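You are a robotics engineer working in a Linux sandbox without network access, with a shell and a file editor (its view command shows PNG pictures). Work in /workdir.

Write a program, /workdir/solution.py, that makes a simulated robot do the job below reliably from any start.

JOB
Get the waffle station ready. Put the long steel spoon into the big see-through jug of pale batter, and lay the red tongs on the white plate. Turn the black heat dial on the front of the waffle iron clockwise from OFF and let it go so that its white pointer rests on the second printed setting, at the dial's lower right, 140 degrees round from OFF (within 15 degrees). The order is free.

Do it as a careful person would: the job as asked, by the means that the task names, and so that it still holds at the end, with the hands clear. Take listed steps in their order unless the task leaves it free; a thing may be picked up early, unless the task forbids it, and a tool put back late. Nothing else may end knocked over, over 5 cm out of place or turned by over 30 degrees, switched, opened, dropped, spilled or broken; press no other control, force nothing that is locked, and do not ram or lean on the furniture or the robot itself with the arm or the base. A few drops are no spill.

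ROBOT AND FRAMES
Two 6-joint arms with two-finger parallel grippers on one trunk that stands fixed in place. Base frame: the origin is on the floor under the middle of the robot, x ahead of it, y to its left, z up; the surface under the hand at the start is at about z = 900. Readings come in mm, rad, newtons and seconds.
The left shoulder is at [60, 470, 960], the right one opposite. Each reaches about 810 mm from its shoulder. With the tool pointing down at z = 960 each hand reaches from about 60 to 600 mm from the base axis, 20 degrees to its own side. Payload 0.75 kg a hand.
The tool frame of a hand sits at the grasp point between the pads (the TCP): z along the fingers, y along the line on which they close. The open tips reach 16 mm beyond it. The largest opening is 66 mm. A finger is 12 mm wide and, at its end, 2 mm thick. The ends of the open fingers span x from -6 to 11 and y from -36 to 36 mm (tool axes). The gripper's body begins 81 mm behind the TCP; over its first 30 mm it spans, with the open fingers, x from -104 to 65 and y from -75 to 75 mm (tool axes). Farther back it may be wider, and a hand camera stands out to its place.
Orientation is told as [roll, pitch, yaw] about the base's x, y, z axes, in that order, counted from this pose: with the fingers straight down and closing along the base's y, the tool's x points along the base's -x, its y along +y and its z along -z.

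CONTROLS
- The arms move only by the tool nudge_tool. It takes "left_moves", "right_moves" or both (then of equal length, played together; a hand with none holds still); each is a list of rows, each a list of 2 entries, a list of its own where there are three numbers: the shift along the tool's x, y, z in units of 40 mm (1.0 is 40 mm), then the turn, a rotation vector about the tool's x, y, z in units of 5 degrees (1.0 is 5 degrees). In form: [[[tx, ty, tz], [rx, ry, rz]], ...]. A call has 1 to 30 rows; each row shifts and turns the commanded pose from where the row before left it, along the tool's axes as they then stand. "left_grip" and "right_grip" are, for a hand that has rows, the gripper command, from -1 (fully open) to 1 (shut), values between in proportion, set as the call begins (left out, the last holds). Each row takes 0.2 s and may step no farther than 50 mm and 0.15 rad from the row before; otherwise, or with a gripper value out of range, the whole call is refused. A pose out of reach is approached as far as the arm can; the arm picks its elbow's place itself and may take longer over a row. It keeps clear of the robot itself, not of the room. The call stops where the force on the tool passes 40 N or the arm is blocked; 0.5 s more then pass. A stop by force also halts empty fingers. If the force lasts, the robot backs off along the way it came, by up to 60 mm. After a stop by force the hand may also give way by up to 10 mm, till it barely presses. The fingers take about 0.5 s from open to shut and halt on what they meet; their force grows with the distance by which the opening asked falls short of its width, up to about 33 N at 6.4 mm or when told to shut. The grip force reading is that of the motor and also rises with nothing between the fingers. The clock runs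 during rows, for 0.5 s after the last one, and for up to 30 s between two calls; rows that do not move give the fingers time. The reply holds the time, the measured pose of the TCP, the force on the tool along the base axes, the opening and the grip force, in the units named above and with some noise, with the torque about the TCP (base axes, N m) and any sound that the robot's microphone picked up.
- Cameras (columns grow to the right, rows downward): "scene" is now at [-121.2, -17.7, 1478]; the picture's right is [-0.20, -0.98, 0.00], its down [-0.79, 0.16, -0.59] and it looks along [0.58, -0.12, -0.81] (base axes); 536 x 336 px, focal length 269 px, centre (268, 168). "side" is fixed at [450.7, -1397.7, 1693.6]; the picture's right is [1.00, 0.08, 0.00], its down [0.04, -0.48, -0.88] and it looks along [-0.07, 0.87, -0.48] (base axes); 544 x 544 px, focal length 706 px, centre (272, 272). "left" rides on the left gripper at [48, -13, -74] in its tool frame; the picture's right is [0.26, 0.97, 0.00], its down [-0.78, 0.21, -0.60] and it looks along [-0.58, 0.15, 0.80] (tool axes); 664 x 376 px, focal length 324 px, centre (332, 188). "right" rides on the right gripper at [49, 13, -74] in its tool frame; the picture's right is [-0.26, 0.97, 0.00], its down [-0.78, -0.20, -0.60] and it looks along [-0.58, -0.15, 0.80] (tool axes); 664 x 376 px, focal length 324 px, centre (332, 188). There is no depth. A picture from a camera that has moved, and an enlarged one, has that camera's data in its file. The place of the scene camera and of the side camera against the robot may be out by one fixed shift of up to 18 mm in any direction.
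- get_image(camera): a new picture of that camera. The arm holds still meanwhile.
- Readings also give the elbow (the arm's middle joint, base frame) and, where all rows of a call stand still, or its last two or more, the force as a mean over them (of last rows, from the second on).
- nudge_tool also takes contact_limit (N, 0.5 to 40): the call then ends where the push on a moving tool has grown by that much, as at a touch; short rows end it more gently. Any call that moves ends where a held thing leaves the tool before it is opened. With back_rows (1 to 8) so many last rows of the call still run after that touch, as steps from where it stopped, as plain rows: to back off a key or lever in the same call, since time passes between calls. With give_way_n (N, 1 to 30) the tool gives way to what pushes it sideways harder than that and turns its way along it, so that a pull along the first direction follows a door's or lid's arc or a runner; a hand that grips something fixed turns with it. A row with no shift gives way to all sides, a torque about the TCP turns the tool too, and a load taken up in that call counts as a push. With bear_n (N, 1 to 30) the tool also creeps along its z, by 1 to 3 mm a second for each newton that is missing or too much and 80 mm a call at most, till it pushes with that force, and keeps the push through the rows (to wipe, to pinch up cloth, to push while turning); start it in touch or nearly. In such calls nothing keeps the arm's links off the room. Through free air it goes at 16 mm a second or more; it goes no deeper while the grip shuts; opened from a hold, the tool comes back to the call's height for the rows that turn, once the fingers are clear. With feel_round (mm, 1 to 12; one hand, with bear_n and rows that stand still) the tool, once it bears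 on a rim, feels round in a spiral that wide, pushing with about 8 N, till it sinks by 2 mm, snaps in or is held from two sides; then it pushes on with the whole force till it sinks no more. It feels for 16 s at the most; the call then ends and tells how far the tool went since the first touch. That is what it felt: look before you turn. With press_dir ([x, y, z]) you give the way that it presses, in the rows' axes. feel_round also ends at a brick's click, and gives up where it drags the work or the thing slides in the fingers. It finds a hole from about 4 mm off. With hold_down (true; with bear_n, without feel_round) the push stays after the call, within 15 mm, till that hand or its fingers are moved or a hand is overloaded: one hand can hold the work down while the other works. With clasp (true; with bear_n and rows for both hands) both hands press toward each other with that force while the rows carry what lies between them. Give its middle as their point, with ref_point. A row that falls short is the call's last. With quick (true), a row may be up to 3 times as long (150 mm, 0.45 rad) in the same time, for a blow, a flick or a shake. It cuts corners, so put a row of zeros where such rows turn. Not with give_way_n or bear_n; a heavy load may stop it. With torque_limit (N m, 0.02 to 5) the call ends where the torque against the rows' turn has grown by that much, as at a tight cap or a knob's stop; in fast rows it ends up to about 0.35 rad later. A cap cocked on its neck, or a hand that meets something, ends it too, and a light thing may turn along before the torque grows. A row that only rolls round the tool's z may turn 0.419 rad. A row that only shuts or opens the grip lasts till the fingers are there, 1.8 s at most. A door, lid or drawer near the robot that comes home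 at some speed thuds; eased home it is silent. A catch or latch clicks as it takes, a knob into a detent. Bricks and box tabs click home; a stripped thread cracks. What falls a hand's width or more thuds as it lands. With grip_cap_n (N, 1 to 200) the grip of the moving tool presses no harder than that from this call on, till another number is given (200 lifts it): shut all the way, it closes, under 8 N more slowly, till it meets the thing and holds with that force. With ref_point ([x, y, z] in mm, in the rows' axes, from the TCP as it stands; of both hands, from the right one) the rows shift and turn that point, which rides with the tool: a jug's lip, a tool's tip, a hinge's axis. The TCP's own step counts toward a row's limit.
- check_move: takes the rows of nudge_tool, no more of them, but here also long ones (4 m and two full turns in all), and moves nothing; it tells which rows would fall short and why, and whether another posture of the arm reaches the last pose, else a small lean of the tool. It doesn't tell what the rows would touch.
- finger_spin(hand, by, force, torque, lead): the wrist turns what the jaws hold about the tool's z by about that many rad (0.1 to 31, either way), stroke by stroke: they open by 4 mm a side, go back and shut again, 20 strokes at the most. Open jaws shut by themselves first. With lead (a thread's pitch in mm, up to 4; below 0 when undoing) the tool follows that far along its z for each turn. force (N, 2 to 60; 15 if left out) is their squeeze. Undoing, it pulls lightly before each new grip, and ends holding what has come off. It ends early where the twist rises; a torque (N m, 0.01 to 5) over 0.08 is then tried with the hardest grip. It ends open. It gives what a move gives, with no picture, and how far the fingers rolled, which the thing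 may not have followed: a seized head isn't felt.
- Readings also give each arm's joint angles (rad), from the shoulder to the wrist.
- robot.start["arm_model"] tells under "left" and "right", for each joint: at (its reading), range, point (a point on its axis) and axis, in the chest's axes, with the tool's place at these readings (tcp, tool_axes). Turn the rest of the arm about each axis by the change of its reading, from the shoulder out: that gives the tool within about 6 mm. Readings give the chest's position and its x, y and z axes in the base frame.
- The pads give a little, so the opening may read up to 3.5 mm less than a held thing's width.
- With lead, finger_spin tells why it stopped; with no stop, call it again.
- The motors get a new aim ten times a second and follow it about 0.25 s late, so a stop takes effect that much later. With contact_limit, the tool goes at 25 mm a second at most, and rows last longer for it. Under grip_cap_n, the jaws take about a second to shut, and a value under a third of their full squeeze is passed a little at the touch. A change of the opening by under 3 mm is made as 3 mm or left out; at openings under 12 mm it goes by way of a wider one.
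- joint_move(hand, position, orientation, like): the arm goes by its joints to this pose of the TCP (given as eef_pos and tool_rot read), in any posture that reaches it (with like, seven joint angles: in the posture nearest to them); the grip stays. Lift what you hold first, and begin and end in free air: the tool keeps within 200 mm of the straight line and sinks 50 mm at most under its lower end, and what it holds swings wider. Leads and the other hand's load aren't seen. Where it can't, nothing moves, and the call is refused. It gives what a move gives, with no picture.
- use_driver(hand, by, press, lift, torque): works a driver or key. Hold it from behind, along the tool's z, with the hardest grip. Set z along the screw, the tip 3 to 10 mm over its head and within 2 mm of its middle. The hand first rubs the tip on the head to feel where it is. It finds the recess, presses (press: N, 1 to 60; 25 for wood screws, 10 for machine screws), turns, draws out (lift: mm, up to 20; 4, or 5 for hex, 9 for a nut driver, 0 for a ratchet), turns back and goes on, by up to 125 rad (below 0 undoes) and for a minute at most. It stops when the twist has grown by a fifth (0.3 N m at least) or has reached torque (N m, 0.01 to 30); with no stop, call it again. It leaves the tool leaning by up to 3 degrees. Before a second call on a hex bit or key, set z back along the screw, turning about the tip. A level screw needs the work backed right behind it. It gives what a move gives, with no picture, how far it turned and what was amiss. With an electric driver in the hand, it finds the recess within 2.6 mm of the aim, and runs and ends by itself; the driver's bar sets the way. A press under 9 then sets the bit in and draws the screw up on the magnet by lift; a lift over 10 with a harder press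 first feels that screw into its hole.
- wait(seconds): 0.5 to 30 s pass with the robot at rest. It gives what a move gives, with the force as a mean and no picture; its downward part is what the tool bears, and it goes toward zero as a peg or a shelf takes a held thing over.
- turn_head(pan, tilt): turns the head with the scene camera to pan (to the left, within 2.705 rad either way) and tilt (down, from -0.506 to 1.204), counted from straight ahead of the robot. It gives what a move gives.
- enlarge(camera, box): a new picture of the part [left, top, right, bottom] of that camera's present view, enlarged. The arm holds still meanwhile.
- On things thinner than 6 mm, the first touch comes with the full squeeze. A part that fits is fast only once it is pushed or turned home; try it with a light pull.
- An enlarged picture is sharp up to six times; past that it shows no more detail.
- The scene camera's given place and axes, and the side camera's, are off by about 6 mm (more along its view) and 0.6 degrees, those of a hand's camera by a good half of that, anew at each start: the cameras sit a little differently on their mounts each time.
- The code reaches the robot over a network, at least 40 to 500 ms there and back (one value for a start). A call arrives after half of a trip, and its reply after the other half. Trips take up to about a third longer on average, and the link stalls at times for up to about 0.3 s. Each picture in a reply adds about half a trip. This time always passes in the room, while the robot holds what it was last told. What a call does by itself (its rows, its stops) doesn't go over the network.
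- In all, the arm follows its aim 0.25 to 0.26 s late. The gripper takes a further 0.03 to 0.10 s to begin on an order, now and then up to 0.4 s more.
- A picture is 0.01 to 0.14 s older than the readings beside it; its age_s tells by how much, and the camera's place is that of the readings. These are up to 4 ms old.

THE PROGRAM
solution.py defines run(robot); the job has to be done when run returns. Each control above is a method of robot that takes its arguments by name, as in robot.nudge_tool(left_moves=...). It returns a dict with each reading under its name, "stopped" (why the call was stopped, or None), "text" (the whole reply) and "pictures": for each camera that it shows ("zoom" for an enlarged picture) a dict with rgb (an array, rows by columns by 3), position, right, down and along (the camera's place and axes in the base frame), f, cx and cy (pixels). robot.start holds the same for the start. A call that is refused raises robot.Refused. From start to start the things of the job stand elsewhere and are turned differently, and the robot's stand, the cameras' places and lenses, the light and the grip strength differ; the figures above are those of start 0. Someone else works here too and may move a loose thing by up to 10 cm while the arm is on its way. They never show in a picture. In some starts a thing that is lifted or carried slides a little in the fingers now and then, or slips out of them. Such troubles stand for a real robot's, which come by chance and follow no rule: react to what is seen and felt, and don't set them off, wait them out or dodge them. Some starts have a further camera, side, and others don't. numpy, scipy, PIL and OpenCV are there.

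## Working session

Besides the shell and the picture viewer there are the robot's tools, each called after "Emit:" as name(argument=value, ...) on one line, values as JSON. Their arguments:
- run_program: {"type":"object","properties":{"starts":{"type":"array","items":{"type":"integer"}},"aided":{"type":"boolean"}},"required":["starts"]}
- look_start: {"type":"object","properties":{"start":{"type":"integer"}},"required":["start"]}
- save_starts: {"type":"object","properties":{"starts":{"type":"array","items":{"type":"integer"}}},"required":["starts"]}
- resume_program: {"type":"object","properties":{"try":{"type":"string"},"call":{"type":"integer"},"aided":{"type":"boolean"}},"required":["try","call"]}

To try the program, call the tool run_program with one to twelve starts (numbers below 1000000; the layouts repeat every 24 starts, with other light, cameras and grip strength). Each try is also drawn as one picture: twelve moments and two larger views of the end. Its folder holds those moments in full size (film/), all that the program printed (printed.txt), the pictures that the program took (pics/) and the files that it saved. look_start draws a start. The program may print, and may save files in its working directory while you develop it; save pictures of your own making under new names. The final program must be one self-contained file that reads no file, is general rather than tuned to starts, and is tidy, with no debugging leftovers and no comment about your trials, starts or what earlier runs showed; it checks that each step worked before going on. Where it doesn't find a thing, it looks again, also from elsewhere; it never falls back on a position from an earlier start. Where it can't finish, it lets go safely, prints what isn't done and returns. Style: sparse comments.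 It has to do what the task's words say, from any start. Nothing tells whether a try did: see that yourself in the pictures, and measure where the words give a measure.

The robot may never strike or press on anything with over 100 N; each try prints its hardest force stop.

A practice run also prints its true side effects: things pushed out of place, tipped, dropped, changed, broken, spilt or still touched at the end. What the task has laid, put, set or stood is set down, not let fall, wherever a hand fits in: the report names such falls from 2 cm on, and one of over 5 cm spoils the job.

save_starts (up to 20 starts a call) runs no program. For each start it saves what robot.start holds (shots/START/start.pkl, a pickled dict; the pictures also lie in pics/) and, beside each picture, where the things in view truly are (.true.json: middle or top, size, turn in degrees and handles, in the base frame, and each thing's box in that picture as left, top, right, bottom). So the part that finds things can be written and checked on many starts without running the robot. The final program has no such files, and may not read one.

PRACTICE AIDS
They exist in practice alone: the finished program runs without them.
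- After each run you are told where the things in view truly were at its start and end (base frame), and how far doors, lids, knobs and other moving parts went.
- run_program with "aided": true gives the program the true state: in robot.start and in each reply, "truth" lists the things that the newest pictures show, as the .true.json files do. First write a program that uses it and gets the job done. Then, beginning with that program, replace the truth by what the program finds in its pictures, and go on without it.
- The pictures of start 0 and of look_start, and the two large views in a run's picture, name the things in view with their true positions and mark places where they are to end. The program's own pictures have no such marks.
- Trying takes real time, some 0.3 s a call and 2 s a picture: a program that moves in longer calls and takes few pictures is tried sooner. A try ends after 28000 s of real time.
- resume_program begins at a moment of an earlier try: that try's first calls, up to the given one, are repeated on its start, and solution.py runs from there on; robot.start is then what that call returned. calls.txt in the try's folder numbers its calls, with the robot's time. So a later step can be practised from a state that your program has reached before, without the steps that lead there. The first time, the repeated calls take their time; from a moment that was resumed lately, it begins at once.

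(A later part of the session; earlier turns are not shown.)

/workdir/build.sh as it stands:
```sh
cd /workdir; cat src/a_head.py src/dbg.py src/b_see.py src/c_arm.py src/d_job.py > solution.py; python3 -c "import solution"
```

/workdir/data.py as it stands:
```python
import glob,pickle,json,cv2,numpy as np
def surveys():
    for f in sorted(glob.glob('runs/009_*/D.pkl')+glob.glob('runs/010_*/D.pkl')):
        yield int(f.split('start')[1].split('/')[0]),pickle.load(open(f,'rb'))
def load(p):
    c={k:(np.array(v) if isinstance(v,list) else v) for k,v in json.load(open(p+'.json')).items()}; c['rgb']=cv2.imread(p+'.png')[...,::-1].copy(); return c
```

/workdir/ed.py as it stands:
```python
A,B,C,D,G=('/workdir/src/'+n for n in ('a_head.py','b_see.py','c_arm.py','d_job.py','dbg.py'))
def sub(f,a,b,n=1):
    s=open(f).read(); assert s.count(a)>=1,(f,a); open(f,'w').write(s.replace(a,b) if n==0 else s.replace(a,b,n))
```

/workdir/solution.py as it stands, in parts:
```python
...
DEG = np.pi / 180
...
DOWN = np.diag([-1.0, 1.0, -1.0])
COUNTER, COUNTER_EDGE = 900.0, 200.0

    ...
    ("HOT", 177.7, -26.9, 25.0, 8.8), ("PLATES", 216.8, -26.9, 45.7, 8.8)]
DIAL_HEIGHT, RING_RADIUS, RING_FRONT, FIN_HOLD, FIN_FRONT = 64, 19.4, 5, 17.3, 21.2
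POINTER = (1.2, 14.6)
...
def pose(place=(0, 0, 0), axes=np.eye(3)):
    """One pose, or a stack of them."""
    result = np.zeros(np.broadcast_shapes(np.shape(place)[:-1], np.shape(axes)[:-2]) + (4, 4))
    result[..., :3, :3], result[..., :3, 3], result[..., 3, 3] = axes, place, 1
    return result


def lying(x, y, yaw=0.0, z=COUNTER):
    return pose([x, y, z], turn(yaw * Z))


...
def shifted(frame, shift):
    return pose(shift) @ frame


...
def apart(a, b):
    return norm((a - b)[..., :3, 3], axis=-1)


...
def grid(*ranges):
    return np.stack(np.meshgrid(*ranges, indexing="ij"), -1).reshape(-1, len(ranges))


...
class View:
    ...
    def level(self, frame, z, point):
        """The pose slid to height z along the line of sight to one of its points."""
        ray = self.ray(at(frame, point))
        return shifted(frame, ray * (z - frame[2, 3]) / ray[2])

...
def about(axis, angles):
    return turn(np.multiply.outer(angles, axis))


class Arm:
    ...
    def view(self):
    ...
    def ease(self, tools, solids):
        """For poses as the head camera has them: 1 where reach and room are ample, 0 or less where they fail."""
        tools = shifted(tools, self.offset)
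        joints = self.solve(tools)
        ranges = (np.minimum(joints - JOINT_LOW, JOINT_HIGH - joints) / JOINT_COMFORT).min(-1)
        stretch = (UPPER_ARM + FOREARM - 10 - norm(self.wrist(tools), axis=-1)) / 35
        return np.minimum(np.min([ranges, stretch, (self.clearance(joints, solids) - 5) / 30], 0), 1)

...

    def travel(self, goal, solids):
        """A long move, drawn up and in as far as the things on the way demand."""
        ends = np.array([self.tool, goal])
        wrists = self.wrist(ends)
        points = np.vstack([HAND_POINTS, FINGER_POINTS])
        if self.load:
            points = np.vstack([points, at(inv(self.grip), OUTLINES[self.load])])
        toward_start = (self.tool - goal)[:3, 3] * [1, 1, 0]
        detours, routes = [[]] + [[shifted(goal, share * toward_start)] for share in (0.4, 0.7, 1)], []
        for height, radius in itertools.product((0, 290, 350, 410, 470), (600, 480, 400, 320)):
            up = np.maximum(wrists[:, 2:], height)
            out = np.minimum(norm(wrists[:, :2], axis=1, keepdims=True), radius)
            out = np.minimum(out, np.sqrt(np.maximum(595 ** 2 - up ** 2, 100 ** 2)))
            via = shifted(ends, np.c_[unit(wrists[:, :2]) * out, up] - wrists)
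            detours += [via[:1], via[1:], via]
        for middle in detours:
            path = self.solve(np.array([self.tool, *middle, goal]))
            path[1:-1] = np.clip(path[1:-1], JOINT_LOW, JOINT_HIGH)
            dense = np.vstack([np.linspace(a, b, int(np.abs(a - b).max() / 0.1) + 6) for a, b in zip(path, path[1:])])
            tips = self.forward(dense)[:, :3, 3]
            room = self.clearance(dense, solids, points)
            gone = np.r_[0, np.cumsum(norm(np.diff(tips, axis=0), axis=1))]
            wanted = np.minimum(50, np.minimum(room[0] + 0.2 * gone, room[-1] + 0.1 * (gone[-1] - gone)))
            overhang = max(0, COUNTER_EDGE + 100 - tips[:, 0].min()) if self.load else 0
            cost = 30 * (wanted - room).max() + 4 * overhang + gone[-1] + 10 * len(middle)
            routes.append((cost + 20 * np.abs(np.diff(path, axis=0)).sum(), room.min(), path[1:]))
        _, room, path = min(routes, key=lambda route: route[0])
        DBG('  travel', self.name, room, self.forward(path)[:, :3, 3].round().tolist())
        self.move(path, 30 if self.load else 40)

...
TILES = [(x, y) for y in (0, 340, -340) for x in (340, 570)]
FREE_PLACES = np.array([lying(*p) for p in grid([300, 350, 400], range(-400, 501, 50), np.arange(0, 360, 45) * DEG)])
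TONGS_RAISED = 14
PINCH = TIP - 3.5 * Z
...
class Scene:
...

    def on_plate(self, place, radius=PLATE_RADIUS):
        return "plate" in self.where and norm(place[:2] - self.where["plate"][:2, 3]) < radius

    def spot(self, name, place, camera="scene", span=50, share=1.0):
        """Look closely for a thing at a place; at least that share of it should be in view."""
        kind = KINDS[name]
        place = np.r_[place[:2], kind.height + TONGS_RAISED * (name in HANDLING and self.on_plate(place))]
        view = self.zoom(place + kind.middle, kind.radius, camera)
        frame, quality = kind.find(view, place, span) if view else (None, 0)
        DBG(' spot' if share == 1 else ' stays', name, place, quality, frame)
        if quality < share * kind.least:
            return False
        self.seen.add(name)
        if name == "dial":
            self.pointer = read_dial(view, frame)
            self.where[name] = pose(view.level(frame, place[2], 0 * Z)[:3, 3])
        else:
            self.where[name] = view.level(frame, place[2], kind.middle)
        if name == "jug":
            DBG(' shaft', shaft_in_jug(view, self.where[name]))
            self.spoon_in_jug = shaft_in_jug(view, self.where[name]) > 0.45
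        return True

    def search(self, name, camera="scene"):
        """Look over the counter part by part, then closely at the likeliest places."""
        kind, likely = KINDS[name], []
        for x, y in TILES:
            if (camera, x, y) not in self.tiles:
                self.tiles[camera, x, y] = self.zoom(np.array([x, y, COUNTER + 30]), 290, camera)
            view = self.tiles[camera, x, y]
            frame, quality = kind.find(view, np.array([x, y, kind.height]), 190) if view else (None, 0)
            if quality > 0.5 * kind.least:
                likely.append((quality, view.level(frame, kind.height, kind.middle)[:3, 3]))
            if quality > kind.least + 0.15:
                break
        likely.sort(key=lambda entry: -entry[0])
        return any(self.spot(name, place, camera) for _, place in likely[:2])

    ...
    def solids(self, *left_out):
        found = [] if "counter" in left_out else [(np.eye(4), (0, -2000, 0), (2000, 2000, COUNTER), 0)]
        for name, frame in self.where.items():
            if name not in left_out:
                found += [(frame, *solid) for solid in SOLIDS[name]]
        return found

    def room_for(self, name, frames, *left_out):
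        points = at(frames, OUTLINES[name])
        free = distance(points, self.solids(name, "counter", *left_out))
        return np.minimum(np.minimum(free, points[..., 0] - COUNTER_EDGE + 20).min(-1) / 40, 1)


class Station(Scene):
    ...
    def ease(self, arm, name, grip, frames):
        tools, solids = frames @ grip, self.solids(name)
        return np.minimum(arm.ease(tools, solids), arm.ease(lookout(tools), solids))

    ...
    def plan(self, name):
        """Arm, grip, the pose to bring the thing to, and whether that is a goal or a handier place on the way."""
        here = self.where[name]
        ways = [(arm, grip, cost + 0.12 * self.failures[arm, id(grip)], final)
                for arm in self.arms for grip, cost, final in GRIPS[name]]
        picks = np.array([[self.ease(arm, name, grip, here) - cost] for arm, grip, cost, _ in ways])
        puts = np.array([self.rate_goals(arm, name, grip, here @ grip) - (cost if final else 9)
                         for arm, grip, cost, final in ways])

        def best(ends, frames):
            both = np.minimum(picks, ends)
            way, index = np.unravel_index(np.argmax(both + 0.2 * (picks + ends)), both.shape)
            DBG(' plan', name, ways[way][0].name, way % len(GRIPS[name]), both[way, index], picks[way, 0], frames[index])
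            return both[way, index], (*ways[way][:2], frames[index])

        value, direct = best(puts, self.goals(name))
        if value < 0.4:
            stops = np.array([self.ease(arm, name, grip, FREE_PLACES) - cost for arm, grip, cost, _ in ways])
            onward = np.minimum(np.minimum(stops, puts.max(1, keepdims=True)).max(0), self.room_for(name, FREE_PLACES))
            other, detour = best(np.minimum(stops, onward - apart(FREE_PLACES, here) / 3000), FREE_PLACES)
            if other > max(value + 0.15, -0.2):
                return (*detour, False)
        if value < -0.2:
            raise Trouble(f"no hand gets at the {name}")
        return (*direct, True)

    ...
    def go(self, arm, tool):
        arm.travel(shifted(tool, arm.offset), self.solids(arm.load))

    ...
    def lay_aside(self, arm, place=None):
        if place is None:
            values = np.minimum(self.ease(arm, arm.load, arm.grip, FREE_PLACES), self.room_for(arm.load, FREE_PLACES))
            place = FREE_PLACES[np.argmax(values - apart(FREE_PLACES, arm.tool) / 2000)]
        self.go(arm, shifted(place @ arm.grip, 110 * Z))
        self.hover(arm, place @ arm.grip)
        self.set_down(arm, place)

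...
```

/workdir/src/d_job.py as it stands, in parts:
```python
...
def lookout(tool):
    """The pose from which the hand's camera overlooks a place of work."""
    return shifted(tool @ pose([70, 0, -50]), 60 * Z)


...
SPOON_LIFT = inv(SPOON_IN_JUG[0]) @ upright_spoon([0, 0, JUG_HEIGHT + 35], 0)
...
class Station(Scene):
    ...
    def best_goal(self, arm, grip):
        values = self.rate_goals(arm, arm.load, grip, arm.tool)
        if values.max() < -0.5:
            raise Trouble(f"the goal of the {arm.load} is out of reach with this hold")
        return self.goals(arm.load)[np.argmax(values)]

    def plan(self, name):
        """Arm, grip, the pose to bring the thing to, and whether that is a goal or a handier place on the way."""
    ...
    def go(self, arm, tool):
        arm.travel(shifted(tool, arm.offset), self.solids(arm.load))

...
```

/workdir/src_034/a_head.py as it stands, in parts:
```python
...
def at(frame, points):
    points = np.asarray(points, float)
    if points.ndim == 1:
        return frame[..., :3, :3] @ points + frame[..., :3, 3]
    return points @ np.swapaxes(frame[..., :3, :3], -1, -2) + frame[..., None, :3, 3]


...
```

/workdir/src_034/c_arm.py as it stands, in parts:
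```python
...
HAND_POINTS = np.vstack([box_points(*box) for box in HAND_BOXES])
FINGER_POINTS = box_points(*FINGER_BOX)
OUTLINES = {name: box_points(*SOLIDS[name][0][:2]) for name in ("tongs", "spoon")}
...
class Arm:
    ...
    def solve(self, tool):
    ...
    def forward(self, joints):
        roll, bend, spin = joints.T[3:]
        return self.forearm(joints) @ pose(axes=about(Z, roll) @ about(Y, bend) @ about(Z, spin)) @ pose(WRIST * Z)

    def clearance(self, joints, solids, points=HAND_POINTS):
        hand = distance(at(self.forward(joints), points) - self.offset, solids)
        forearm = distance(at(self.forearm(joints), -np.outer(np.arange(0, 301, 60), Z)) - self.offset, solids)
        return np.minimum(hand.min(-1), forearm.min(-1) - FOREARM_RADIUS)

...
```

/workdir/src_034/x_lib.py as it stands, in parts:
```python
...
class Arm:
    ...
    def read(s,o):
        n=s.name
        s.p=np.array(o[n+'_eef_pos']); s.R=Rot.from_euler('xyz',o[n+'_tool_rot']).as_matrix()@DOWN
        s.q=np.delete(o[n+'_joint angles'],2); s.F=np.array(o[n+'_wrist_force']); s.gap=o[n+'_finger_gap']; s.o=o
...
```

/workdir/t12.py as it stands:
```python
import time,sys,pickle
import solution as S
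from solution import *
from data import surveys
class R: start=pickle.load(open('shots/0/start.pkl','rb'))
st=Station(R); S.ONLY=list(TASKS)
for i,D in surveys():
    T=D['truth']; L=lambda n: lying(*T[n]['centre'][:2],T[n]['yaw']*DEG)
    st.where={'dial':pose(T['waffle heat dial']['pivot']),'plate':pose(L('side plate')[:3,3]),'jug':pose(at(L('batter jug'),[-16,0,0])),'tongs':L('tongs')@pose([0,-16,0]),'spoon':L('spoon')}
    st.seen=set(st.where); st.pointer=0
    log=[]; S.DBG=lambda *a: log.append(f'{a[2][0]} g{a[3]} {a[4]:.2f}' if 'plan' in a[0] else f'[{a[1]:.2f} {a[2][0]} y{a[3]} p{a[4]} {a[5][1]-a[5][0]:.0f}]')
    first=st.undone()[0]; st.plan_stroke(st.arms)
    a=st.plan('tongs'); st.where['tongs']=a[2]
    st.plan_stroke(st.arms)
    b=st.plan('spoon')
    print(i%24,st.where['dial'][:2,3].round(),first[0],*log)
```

View /workdir/v/edges.png

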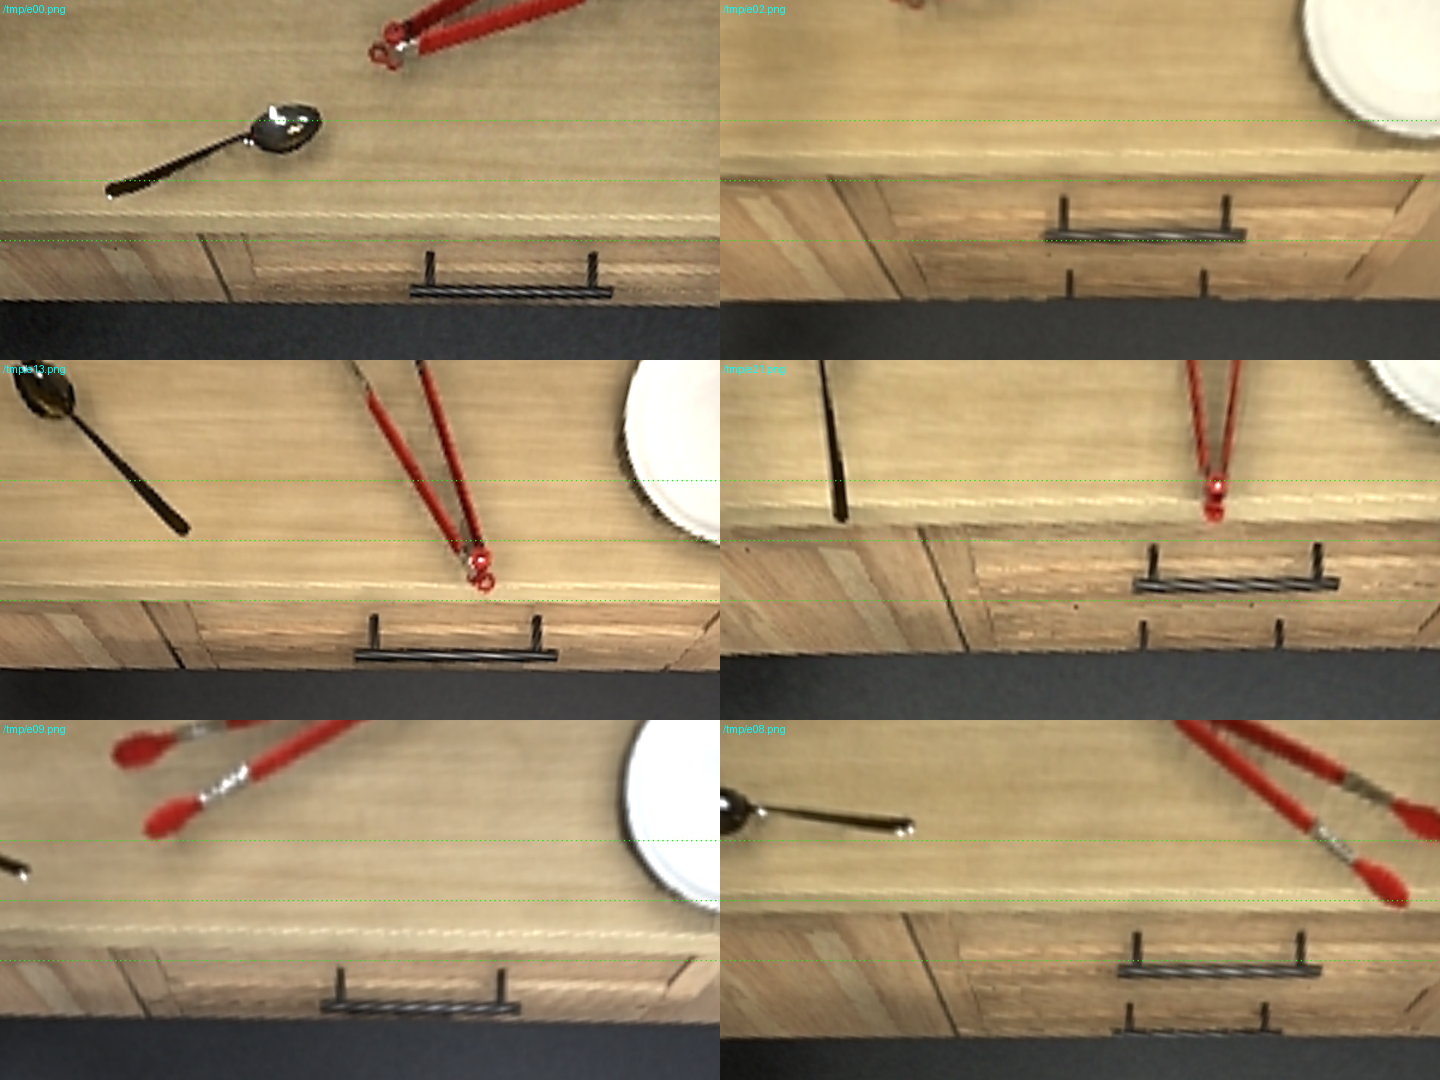

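```bash
cd /workdir && cat > e8.py <<'E'
from ed import *
sub(A,'COUNTER, COUNTER_EDGE = 900.0, 200.0','COUNTER = 900.0')
sub(A,'DIAL_HEIGHT, RING_RADIUS, RING_FRONT, FIN_HOLD, FIN_FRONT = 64, 19.4, 5, 17.3, 21.2',
 'DIAL_HEIGHT, DIAL_SETBACK = 64, 319  # above the counter and behind its front edge\nRING_RADIUS, RING_FRONT, FIN_HOLD, FIN_FRONT = 19.4, 5, 17.3, 21.2')
sub(C,'''    def travel(self, goal, solids):
        """A long move, drawn up and in as far as the things on the way demand."""''',
'''    def travel(self, goal, solids, edge=0):
        """A long move, drawn up and in as far as the things on the way demand. A load stays behind the edge."""''')
sub(C,'''            overhang = max(0, COUNTER_EDGE + 100 - tips[:, 0].min()) if self.load else 0
            cost = 30 * (wanted - room).max() + 4 * overhang + gone[-1] + 10 * len(middle)
''','''            cost = 30 * (wanted - room).max() + gone[-1] + 10 * len(middle)
            if self.load:
                exposure = np.maximum(edge + 80 + 0.3 * (tips[:, 2] - COUNTER) - tips[:, 0], 0)
                cost += exposure[1:] @ np.diff(gone) / 50
''')
sub(D,'''FREE_PLACES = np.array([lying(*p) for p in grid([300, 350, 400], range(-400, 501, 50), np.arange(0, 360, 45) * DEG)])
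''','')
sub(D,'''        if quality < share * kind.least:
            return False
        self.seen.add(name)
''','''        if quality < share * kind.least or not self.on_counter(view.level(frame, place[2], kind.middle)):
            return False
        self.seen.add(name)
''')
sub(D,'''            if quality > 0.5 * kind.least:
                likely.append((quality, view.level(frame, kind.height, kind.middle)[:3, 3]))
            if quality > kind.least + 0.15:
                break
''','''            if quality > 0.5 * kind.least and self.on_counter(frame := view.level(frame, kind.height, kind.middle)):
                likely.append((quality, frame[:3, 3]))
                if quality > kind.least + 0.15:
                    break
''')
sub(D,'''    def on_plate(self, place, radius''','''    def edge(self):
        """The x of the counter's front edge; while the iron is not found, that of the nearest thing."""
        if "dial" in self.where:
            return self.where["dial"][0, 3] - DIAL_SETBACK
        return min(frame[0, 3] for frame in self.where.values())

    def on_counter(self, frame):
        return "dial" not in self.where or frame[0, 3] > self.edge() - 15

    def free_places(self):
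        x, y, yaw = grid(self.edge() + np.array([85, 130, 180]), range(-400, 501, 50), np.arange(0, 360, 45) * DEG).T
        return pose(np.c_[x, y, np.full(len(x), COUNTER)], about(Z, yaw))

    def on_plate(self, place, radius''')
sub(D,'points[..., 0] - COUNTER_EDGE + 20','points[..., 0] - self.edge() + 40')
sub(D,'''            stops = np.array([self.ease(arm, name, grip, FREE_PLACES) - cost for arm, grip, cost, _ in ways])
            onward = np.minimum(np.minimum(stops, puts.max(1, keepdims=True)).max(0), self.room_for(name, FREE_PLACES))
            other, detour = best(np.minimum(stops, onward - apart(FREE_PLACES, here) / 3000), FREE_PLACES)
''','''            places = self.free_places()
            stops = np.array([self.ease(arm, name, grip, places) - cost for arm, grip, cost, _ in ways])
            onward = np.minimum(np.minimum(stops, puts.max(1, keepdims=True)).max(0), self.room_for(name, places))
            other, detour = best(np.minimum(stops, onward - apart(places, here) / 3000), places)
''')
sub(D,'''            values = np.minimum(self.ease(arm, arm.load, arm.grip, FREE_PLACES), self.room_for(arm.load, FREE_PLACES))
            place = FREE_PLACES[np.argmax(values - apart(FREE_PLACES, arm.tool) / 2000)]
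''','''            places = self.free_places()
            values = np.minimum(self.ease(arm, arm.load, arm.grip, places), self.room_for(arm.load, places))
            place = places[np.argmax(values - apart(places, arm.tool) / 2000)]
''')
sub(D,'arm.travel(shifted(tool, arm.offset), self.solids(arm.load))','arm.travel(shifted(tool, arm.offset), self.solids(arm.load), self.edge())')
E
cp solution.py /tmp/sol_old.py; python3 t12.py > /tmp/t12_old.txt; python3 e8.py && bash build.sh && python3 t12.py > /tmp/t12_new.txt; diff /tmp/t12_old.txt /tmp/t12_new.txt; python3 --version
```

```text
5c5
< 2 [589.  81.] t [0.00 l y0 p34 140] r g19 -0.18 l g12 0.86 [0.67 l y0 p29 140] l g1 0.82
---
> 2 [589.  81.] t [0.00 l y0 p34 140] r g19 -0.18 l g12 0.77 [0.15 l y0 p29 49] l g1 0.82
11c11
< 8 [589. -19.] t [0.31 l y-15 p24 49] r g1 0.95 [0.59 r y0 p24 49] l g1 0.94
---
> 8 [589. -19.] t [0.31 l y-15 p24 49] r g1 0.91 [0.59 r y0 p24 49] l g1 0.94
24c24
< 21 [589. -19.] t [0.38 l y-20 p29 140] r g0 0.92 [0.59 r y0 p24 49] l g1 0.92
---
> 21 [589. -19.] t [0.38 l y-20 p29 140] r g0 0.90 [0.59 r y0 p24 49] l g1 0.92
Python 3.13.15
```

```bash
cd /workdir && cat > t35.py <<'E'
exec(open('t12.py').read().split('for i,D')[0])
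def fake(arm):
    def move(path,stride=30):
        P=np.vstack([arm.joints,path]); dense=np.vstack([np.linspace(a,b,20) for a,b in zip(P,P[1:])]); tips=arm.forward(dense)[:,:3,3]
        pts=np.vstack([HAND_POINTS,FINGER_POINTS,at(inv(arm.grip),OUTLINES[arm.load])])
        e=st.where['dial'][0,3]-319
        ex=np.maximum(e+80+0.3*(tips[:,2]-900)-tips[:,0],0)
        print('   ',arm.load,arm.name,'room',arm.clearance(dense,st.solids(arm.load),pts).min().round(),'expo',round(ex[1:]@norm(np.diff(tips,axis=0),axis=1)/50),(arm.forward(P)[:,:3,3]-[e,0,900]).round().astype(int).tolist())
    arm.move=move
for a in st.arms: fake(a)
S.DBG=lambda *a:0
for i,D in surveys():
    T=D['truth']; L=lambda n: lying(*T[n]['centre'][:2],T[n]['yaw']*DEG)
    st.where={'dial':pose(T['waffle heat dial']['pivot']),'plate':pose(L('side plate')[:3,3]),'jug':pose(at(L('batter jug'),[-16,0,0])),'tongs':L('tongs')@pose([0,-16,0]),'spoon':L('spoon')}
    st.seen=set(st.where); st.pointer=0; print(i%24,end='')
    for name in ('tongs','spoon'):
        for k in range(3):
            arm,grip,goal,final=st.plan(name)
            arm.tool=shifted(st.where[name]@grip,75*Z); arm.joints=arm.solve(arm.tool); arm.load,arm.grip=name,grip
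            if not final: st.go(arm,shifted(goal@grip,110*Z))
            elif name=='tongs': goal=st.best_goal(arm,grip); st.go(arm,lookout(goal@grip))
            else: goal=st.best_goal(arm,grip); st.go(arm,goal@SPOON_LIFT@grip)
            arm.load=None; st.where[name]=goal
            if final: break
E
python3 t35.py
```

```text
camera left [ 0.4  0.8 -2.3] 0.97
camera right [1.7 3.7 4. ] 0.87
0    tongs right room 31.0 expo 34 [[184, -154, 95], [76, -254, 95], [160, -465, 144], [258, -463, 144]]
    spoon left room 34.0 expo 92 [[34, 153, 89], [258, 220, 361], [318, 183, 308]]
1    tongs right room 75.0 expo 222 [[65, -145, 95], [72, -256, 144], [89, -515, 144]]
    spoon left room 32.0 expo 0 [[156, 163, 89], [215, 195, 308], [354, 269, 308]]
2    tongs left room 49.0 expo 0 [[174, 28, 95], [130, -5, 130]]
    tongs right room 66.0 expo 89 [[130, -7, 95], [55, -345, 124]]
    spoon left room 31.0 expo 8 [[226, 341, 89], [152, 382, 303], [351, 401, 361], [372, 397, 308]]
3    tongs right room 66.0 expo 58 [[138, -2, 95], [118, -104, 124], [73, -342, 124]]
    spoon left room 24.0 expo 50 [[133, 331, 89], [133, 331, 308], [328, 288, 308]]
4    tongs right room 75.0 expo 54 [[126, -98, 95], [84, -153, 150], [113, -515, 144]]
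    spoon left room 34.0 expo 263 [[40, 245, 89], [126, 227, 308], [327, 184, 308]]
5    tongs right room 75.0 expo 149 [[106, -100, 95], [74, -146, 210], [189, -510, 210], [189, -510, 144]]
    spoon left room 29.0 expo 79 [[148, 165, 89], [114, 155, 295], [310, 309, 361], [310, 309, 308]]
6    tongs right room 75.0 expo 247 [[101, -61, 95], [55, -133, 150], [90, -328, 144]]
    spoon left room 66.0 expo 0 [[146, 298, 92], [117, 300, 127]]
    spoon left room 34.0 expo 7 [[95, 300, 89], [178, 272, 308], [374, 207, 308]]
7    tongs left room 38.0 expo 2 [[163, 161, 94], [135, 197, 94], [104, -7, 102]]
    spoon left room 34.0 expo 38 [[74, 345, 89], [156, 376, 308], [349, 448, 308]]
8    tongs right room 75.0 expo 142 [[78, -190, 95], [78, -190, 144], [73, -555, 144]]
    spoon left room 34.0 expo 34 [[55, 182, 89], [242, 287, 421], [336, 246, 308]]
9    tongs left room 74.0 expo 16 [[155, 87, 95], [85, 3, 130]]
    tongs right room 75.0 expo 75 [[85, 9, 95], [76, -355, 144]]
    spoon left room 33.0 expo 114 [[65, 349, 89], [137, 395, 308], [305, 503, 308]]
10    tongs right room 54.0 expo 4 [[110, -17, 95], [97, -44, 95], [157, -235, 124]]
    spoon left room 34.0 expo 0 [[102, 418, 89], [264, 293, 361], [371, 276, 308]]
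11    tongs left room 30.0 expo 0 [[115, 160, 95], [124, 44, 130]]
    tongs right room 65.0 expo 57 [[125, 45, 95], [98, -7, 95], [90, -156, 124]]
    spoon left room 38.0 expo 32 [[80, 419, 92], [76, 391, 127]]
    spoon left room 34.0 expo 181 [[60, 375, 89], [128, 361, 308], [288, 328, 308]]
12    tongs right room 75.0 expo 214 [[121, -10, 95], [49, -129, 95], [89, -424, 144]]
    spoon left room 75.0 expo 22 [[100, 219, 92], [80, 195, 127]]
    spoon left room 32.0 expo 26 [[60, 175, 89], [231, 258, 308], [346, 312, 308]]
13    tongs right room 57.0 expo 37 [[130, -48, 95], [118, -145, 144], [90, -373, 144]]
    spoon left room 29.0 expo 53 [[82, 181, 89], [152, 217, 308], [317, 300, 308]]
14    tongs right room 30.0 expo 66 [[155, -140, 95], [61, -238, 95], [192, -455, 144]]
    spoon left room 4.0 expo 57 [[127, 174, 89], [68, 132, 124], [85, 101, 124]]
    spoon left room 34.0 expo 7 [[85, 135, 89], [252, 210, 421], [312, 170, 308]]
15    tongs right room 36.0 expo 16 [[162, 25, 95], [88, -96, 95], [172, -315, 124]]
    spoon left room 54.0 expo 21 [[179, 242, 89], [179, 242, 169], [85, 100, 124]]
    spoon left room 25.0 expo 36 [[60, 75, 89], [193, 274, 308], [281, 406, 308]]
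16    tongs right room 21.0 expo 85 [[150, -69, 95], [85, -153, 95], [73, -460, 144]]
    spoon left room 34.0 expo 16 [[119, 265, 89], [140, 252, 273], [346, 174, 398], [353, 171, 306]]
17    tongs right room 58.0 expo 110 [[113, 17, 95], [92, -27, 95], [66, -179, 124]]
    spoon left room 34.0 expo 35 [[84, 198, 89], [166, 219, 308], [357, 265, 308]]
18    tongs right room 75.0 expo 124 [[130, -45, 95], [65, -139, 150], [132, -388, 144]]
    spoon left room 34.0 expo 73 [[43, 323, 89], [281, 264, 421], [365, 230, 308]]
19    tongs right room 16.0 expo 5 [[197, -128, 94], [145, -169, 94], [114, -360, 159]]
    spoon left room 34.0 expo 40 [[116, 150, 89], [136, 174, 293], [344, 302, 361], [344, 302, 308]]
20    tongs right room 28.0 expo 28 [[163, -128, 95], [96, -204, 157], [145, -292, 124]]
    spoon left room 34.0 expo 128 [[109, 152, 89], [109, 152, 303], [352, 248, 361], [352, 248, 308]]
21    tongs right room 55.0 expo 32 [[129, -110, 95], [119, -186, 144], [96, -364, 144]]
    spoon left room 34.0 expo 551 [[42, 203, 89], [42, 203, 303], [257, 331, 361], [282, 324, 308]]
22    tongs right room 75.0 expo 216 [[33, -69, 95], [92, -313, 144], [131, -476, 144]]
    spoon left room 34.0 expo 0 [[106, 377, 89], [276, 253, 361], [360, 215, 308]]
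23    tongs right room 66.0 expo 189 [[140, 34, 95], [73, -88, 157], [62, -205, 124]]
    spoon left room 75.0 expo 27 [[76, 261, 92], [80, 245, 127]]
    spoon left room 30.0 expo 31 [[60, 225, 89], [198, 369, 308], [290, 465, 308]]
```

```bash
cd /workdir && python3 t35.py > /tmp/new.txt; mkdir -p /tmp/old && cp /tmp/sol_old.py /tmp/old/solution.py && cp t35.py /tmp/old/ && PYTHONPATH=/workdir python3 /tmp/old/t35.py > /tmp/old.txt; paste <(cut -d'[' -f1 /tmp/old.txt) <(cut -d'[' -f1 /tmp/new.txt) | expand -t 45; grep -A2 '^14\|^2 ' /tmp/old.txt
```

```text
                                             camera left 
                                             camera right 
                                             0    tongs right room 31.0 expo 34 
                                                 spoon left room 34.0 expo 92 
                                             1    tongs right room 75.0 expo 222 
                                                 spoon left room 32.0 expo 0 
                                             2    tongs left room 49.0 expo 0 
                                                 tongs right room 66.0 expo 89 
                                                 spoon left room 31.0 expo 8 
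                                             3    tongs right room 66.0 expo 58 
                                                 spoon left room 24.0 expo 50 
                                             4    tongs right room 75.0 expo 54 
                                                 spoon left room 34.0 expo 263 
                                             5    tongs right room 75.0 expo 149 
                                                 spoon left room 29.0 expo 79 
                                             6    tongs right room 75.0 expo 247 
                                                 spoon left room 66.0 expo 0 
                                                 spoon left room 34.0 expo 7 
                                             7    tongs left room 38.0 expo 2 
                                                 spoon left room 34.0 expo 38 
                                             8    tongs right room 75.0 expo 142 
                                                 spoon left room 34.0 expo 34 
                                             9    tongs left room 74.0 expo 16 
                                                 tongs right room 75.0 expo 75 
                                                 spoon left room 33.0 expo 114 
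                                             10    tongs right room 54.0 expo 4 
                                                 spoon left room 34.0 expo 0 
                                             11    tongs left room 30.0 expo 0 
                                                 tongs right room 65.0 expo 57 
                                                 spoon left room 38.0 expo 32 
                                                 spoon left room 34.0 expo 181 
                                             12    tongs right room 75.0 expo 214 
                                                 spoon left room 75.0 expo 22 
                                                 spoon left room 32.0 expo 26 
                                             13    tongs right room 57.0 expo 37 
                                                 spoon left room 29.0 expo 53 
                                             14    tongs right room 30.0 expo 66 
                                                 spoon left room 4.0 expo 57 
                                                 spoon left room 34.0 expo 7 
                                             15    tongs right room 36.0 expo 16 
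                                                 spoon left room 54.0 expo 21 
                                                 spoon left room 25.0 expo 36 
                                             16    tongs right room 21.0 expo 85 
                                                 spoon left room 34.0 expo 16 
                                             17    tongs right room 58.0 expo 110 
                                                 spoon left room 34.0 expo 35 
                                             18    tongs right room 75.0 expo 124 
                                                 spoon left room 34.0 expo 73 
                                             19    tongs right room 16.0 expo 5 
                                                 spoon left room 34.0 expo 40 
                                             20    tongs right room 28.0 expo 28 
                                                 spoon left room 34.0 expo 128 
                                             21    tongs right room 55.0 expo 32 
                                                 spoon left room 34.0 expo 551 
                                             22    tongs right room 75.0 expo 216 
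                                                 spoon left room 34.0 expo 0 
                                             23    tongs right room 66.0 expo 189 
                                                 spoon left room 75.0 expo 27 
                                                 spoon left room 30.0 expo 31 Traceback (most recent call last):
  File "/tmp/old/t35.py", line 1, in <module>
    exec(open('t12.py').read().split('for i,D')[0])
    ~~~~^^^^^^^^^^^^^^^^^^^^^^^^^^^^^^^^^^^^^^^^^^^
  File "<string>", line 2, in <module>
  File "/tmp/old/solution.py", line 9, in <module>
    import cv2
ModuleNotFoundError: No module named 'cv2'
```

```bash
cd /workdir && PYTHONPATH=$PYTHONPATH:/workdir python3 /tmp/old/t35.py > /tmp/old.txt; paste <(cut -d'[' -f1 /tmp/old.txt) <(cut -d'[' -f1 /tmp/new.txt | sed 's/.*room/room/') | expand -t 42 | awk '{ if ($(NF-6)!=$(NF-2)) print }'; grep -A2 '^14\|^2 ' /tmp/old.txt
```

```text
2    tongs left room 49.0 expo 84 [[174, 28, 95], [30, -5, 130]]
    tongs right room 69.0 expo 454 [[30, -3, 95], [40, -102, 144], [62, -332, 144]]
    spoon left room 31.0 expo 169 [[226, 341, 89], [82, 421, 303], [273, 415, 361], [372, 397, 308]]
--
14    tongs right room 30.0 expo 108 [[155, -140, 95], [61, -238, 150], [192, -455, 144]]
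    spoon left room 4.0 expo 62 [[127, 174, 89], [64, 130, 124], [80, 101, 124]]
    spoon left room 34.0 expo 311 [[80, 135, 89], [80, 135, 303], [312, 170, 361], [312, 170, 308]]awk: cmd. line:1: (FILENAME=- FNR=1) fatal: attempt to access field -2
```

```bash
cd /workdir && paste <(cut -d'[' -f1 /tmp/old.txt) <(cut -d'[' -f1 /tmp/new.txt | sed 's/.*room/room/') | tail -n +3 | expand -t 42 | awk '{ if ($(NF-6)!=$(NF-2) || $(NF-4)-$NF>60) print }'
```

```text
    spoon left room 34.0 expo 309         room 32.0 expo 0 
2    tongs left room 49.0 expo 84         room 49.0 expo 0 
    tongs right room 69.0 expo 454        room 66.0 expo 89 
    spoon left room 31.0 expo 169         room 31.0 expo 8 
8    tongs right room 75.0 expo 365       room 75.0 expo 142 
9    tongs left room 75.0 expo 21         room 74.0 expo 16 
    spoon left room 34.0 expo 366         room 33.0 expo 114 
    spoon left room 34.0 expo 446         room 32.0 expo 26 
    spoon left room 34.0 expo 465         room 29.0 expo 53 
    spoon left room 34.0 expo 311         room 34.0 expo 7 
    spoon left room 34.0 expo 481         room 25.0 expo 36 
    spoon left room 34.0 expo 276         room 34.0 expo 35 
    spoon left room 34.0 expo 180         room 34.0 expo 73 
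21    tongs right room 57.0 expo 37       room 55.0 expo 32 
    spoon left room 34.0 expo 454         room 30.0 expo 31 
```

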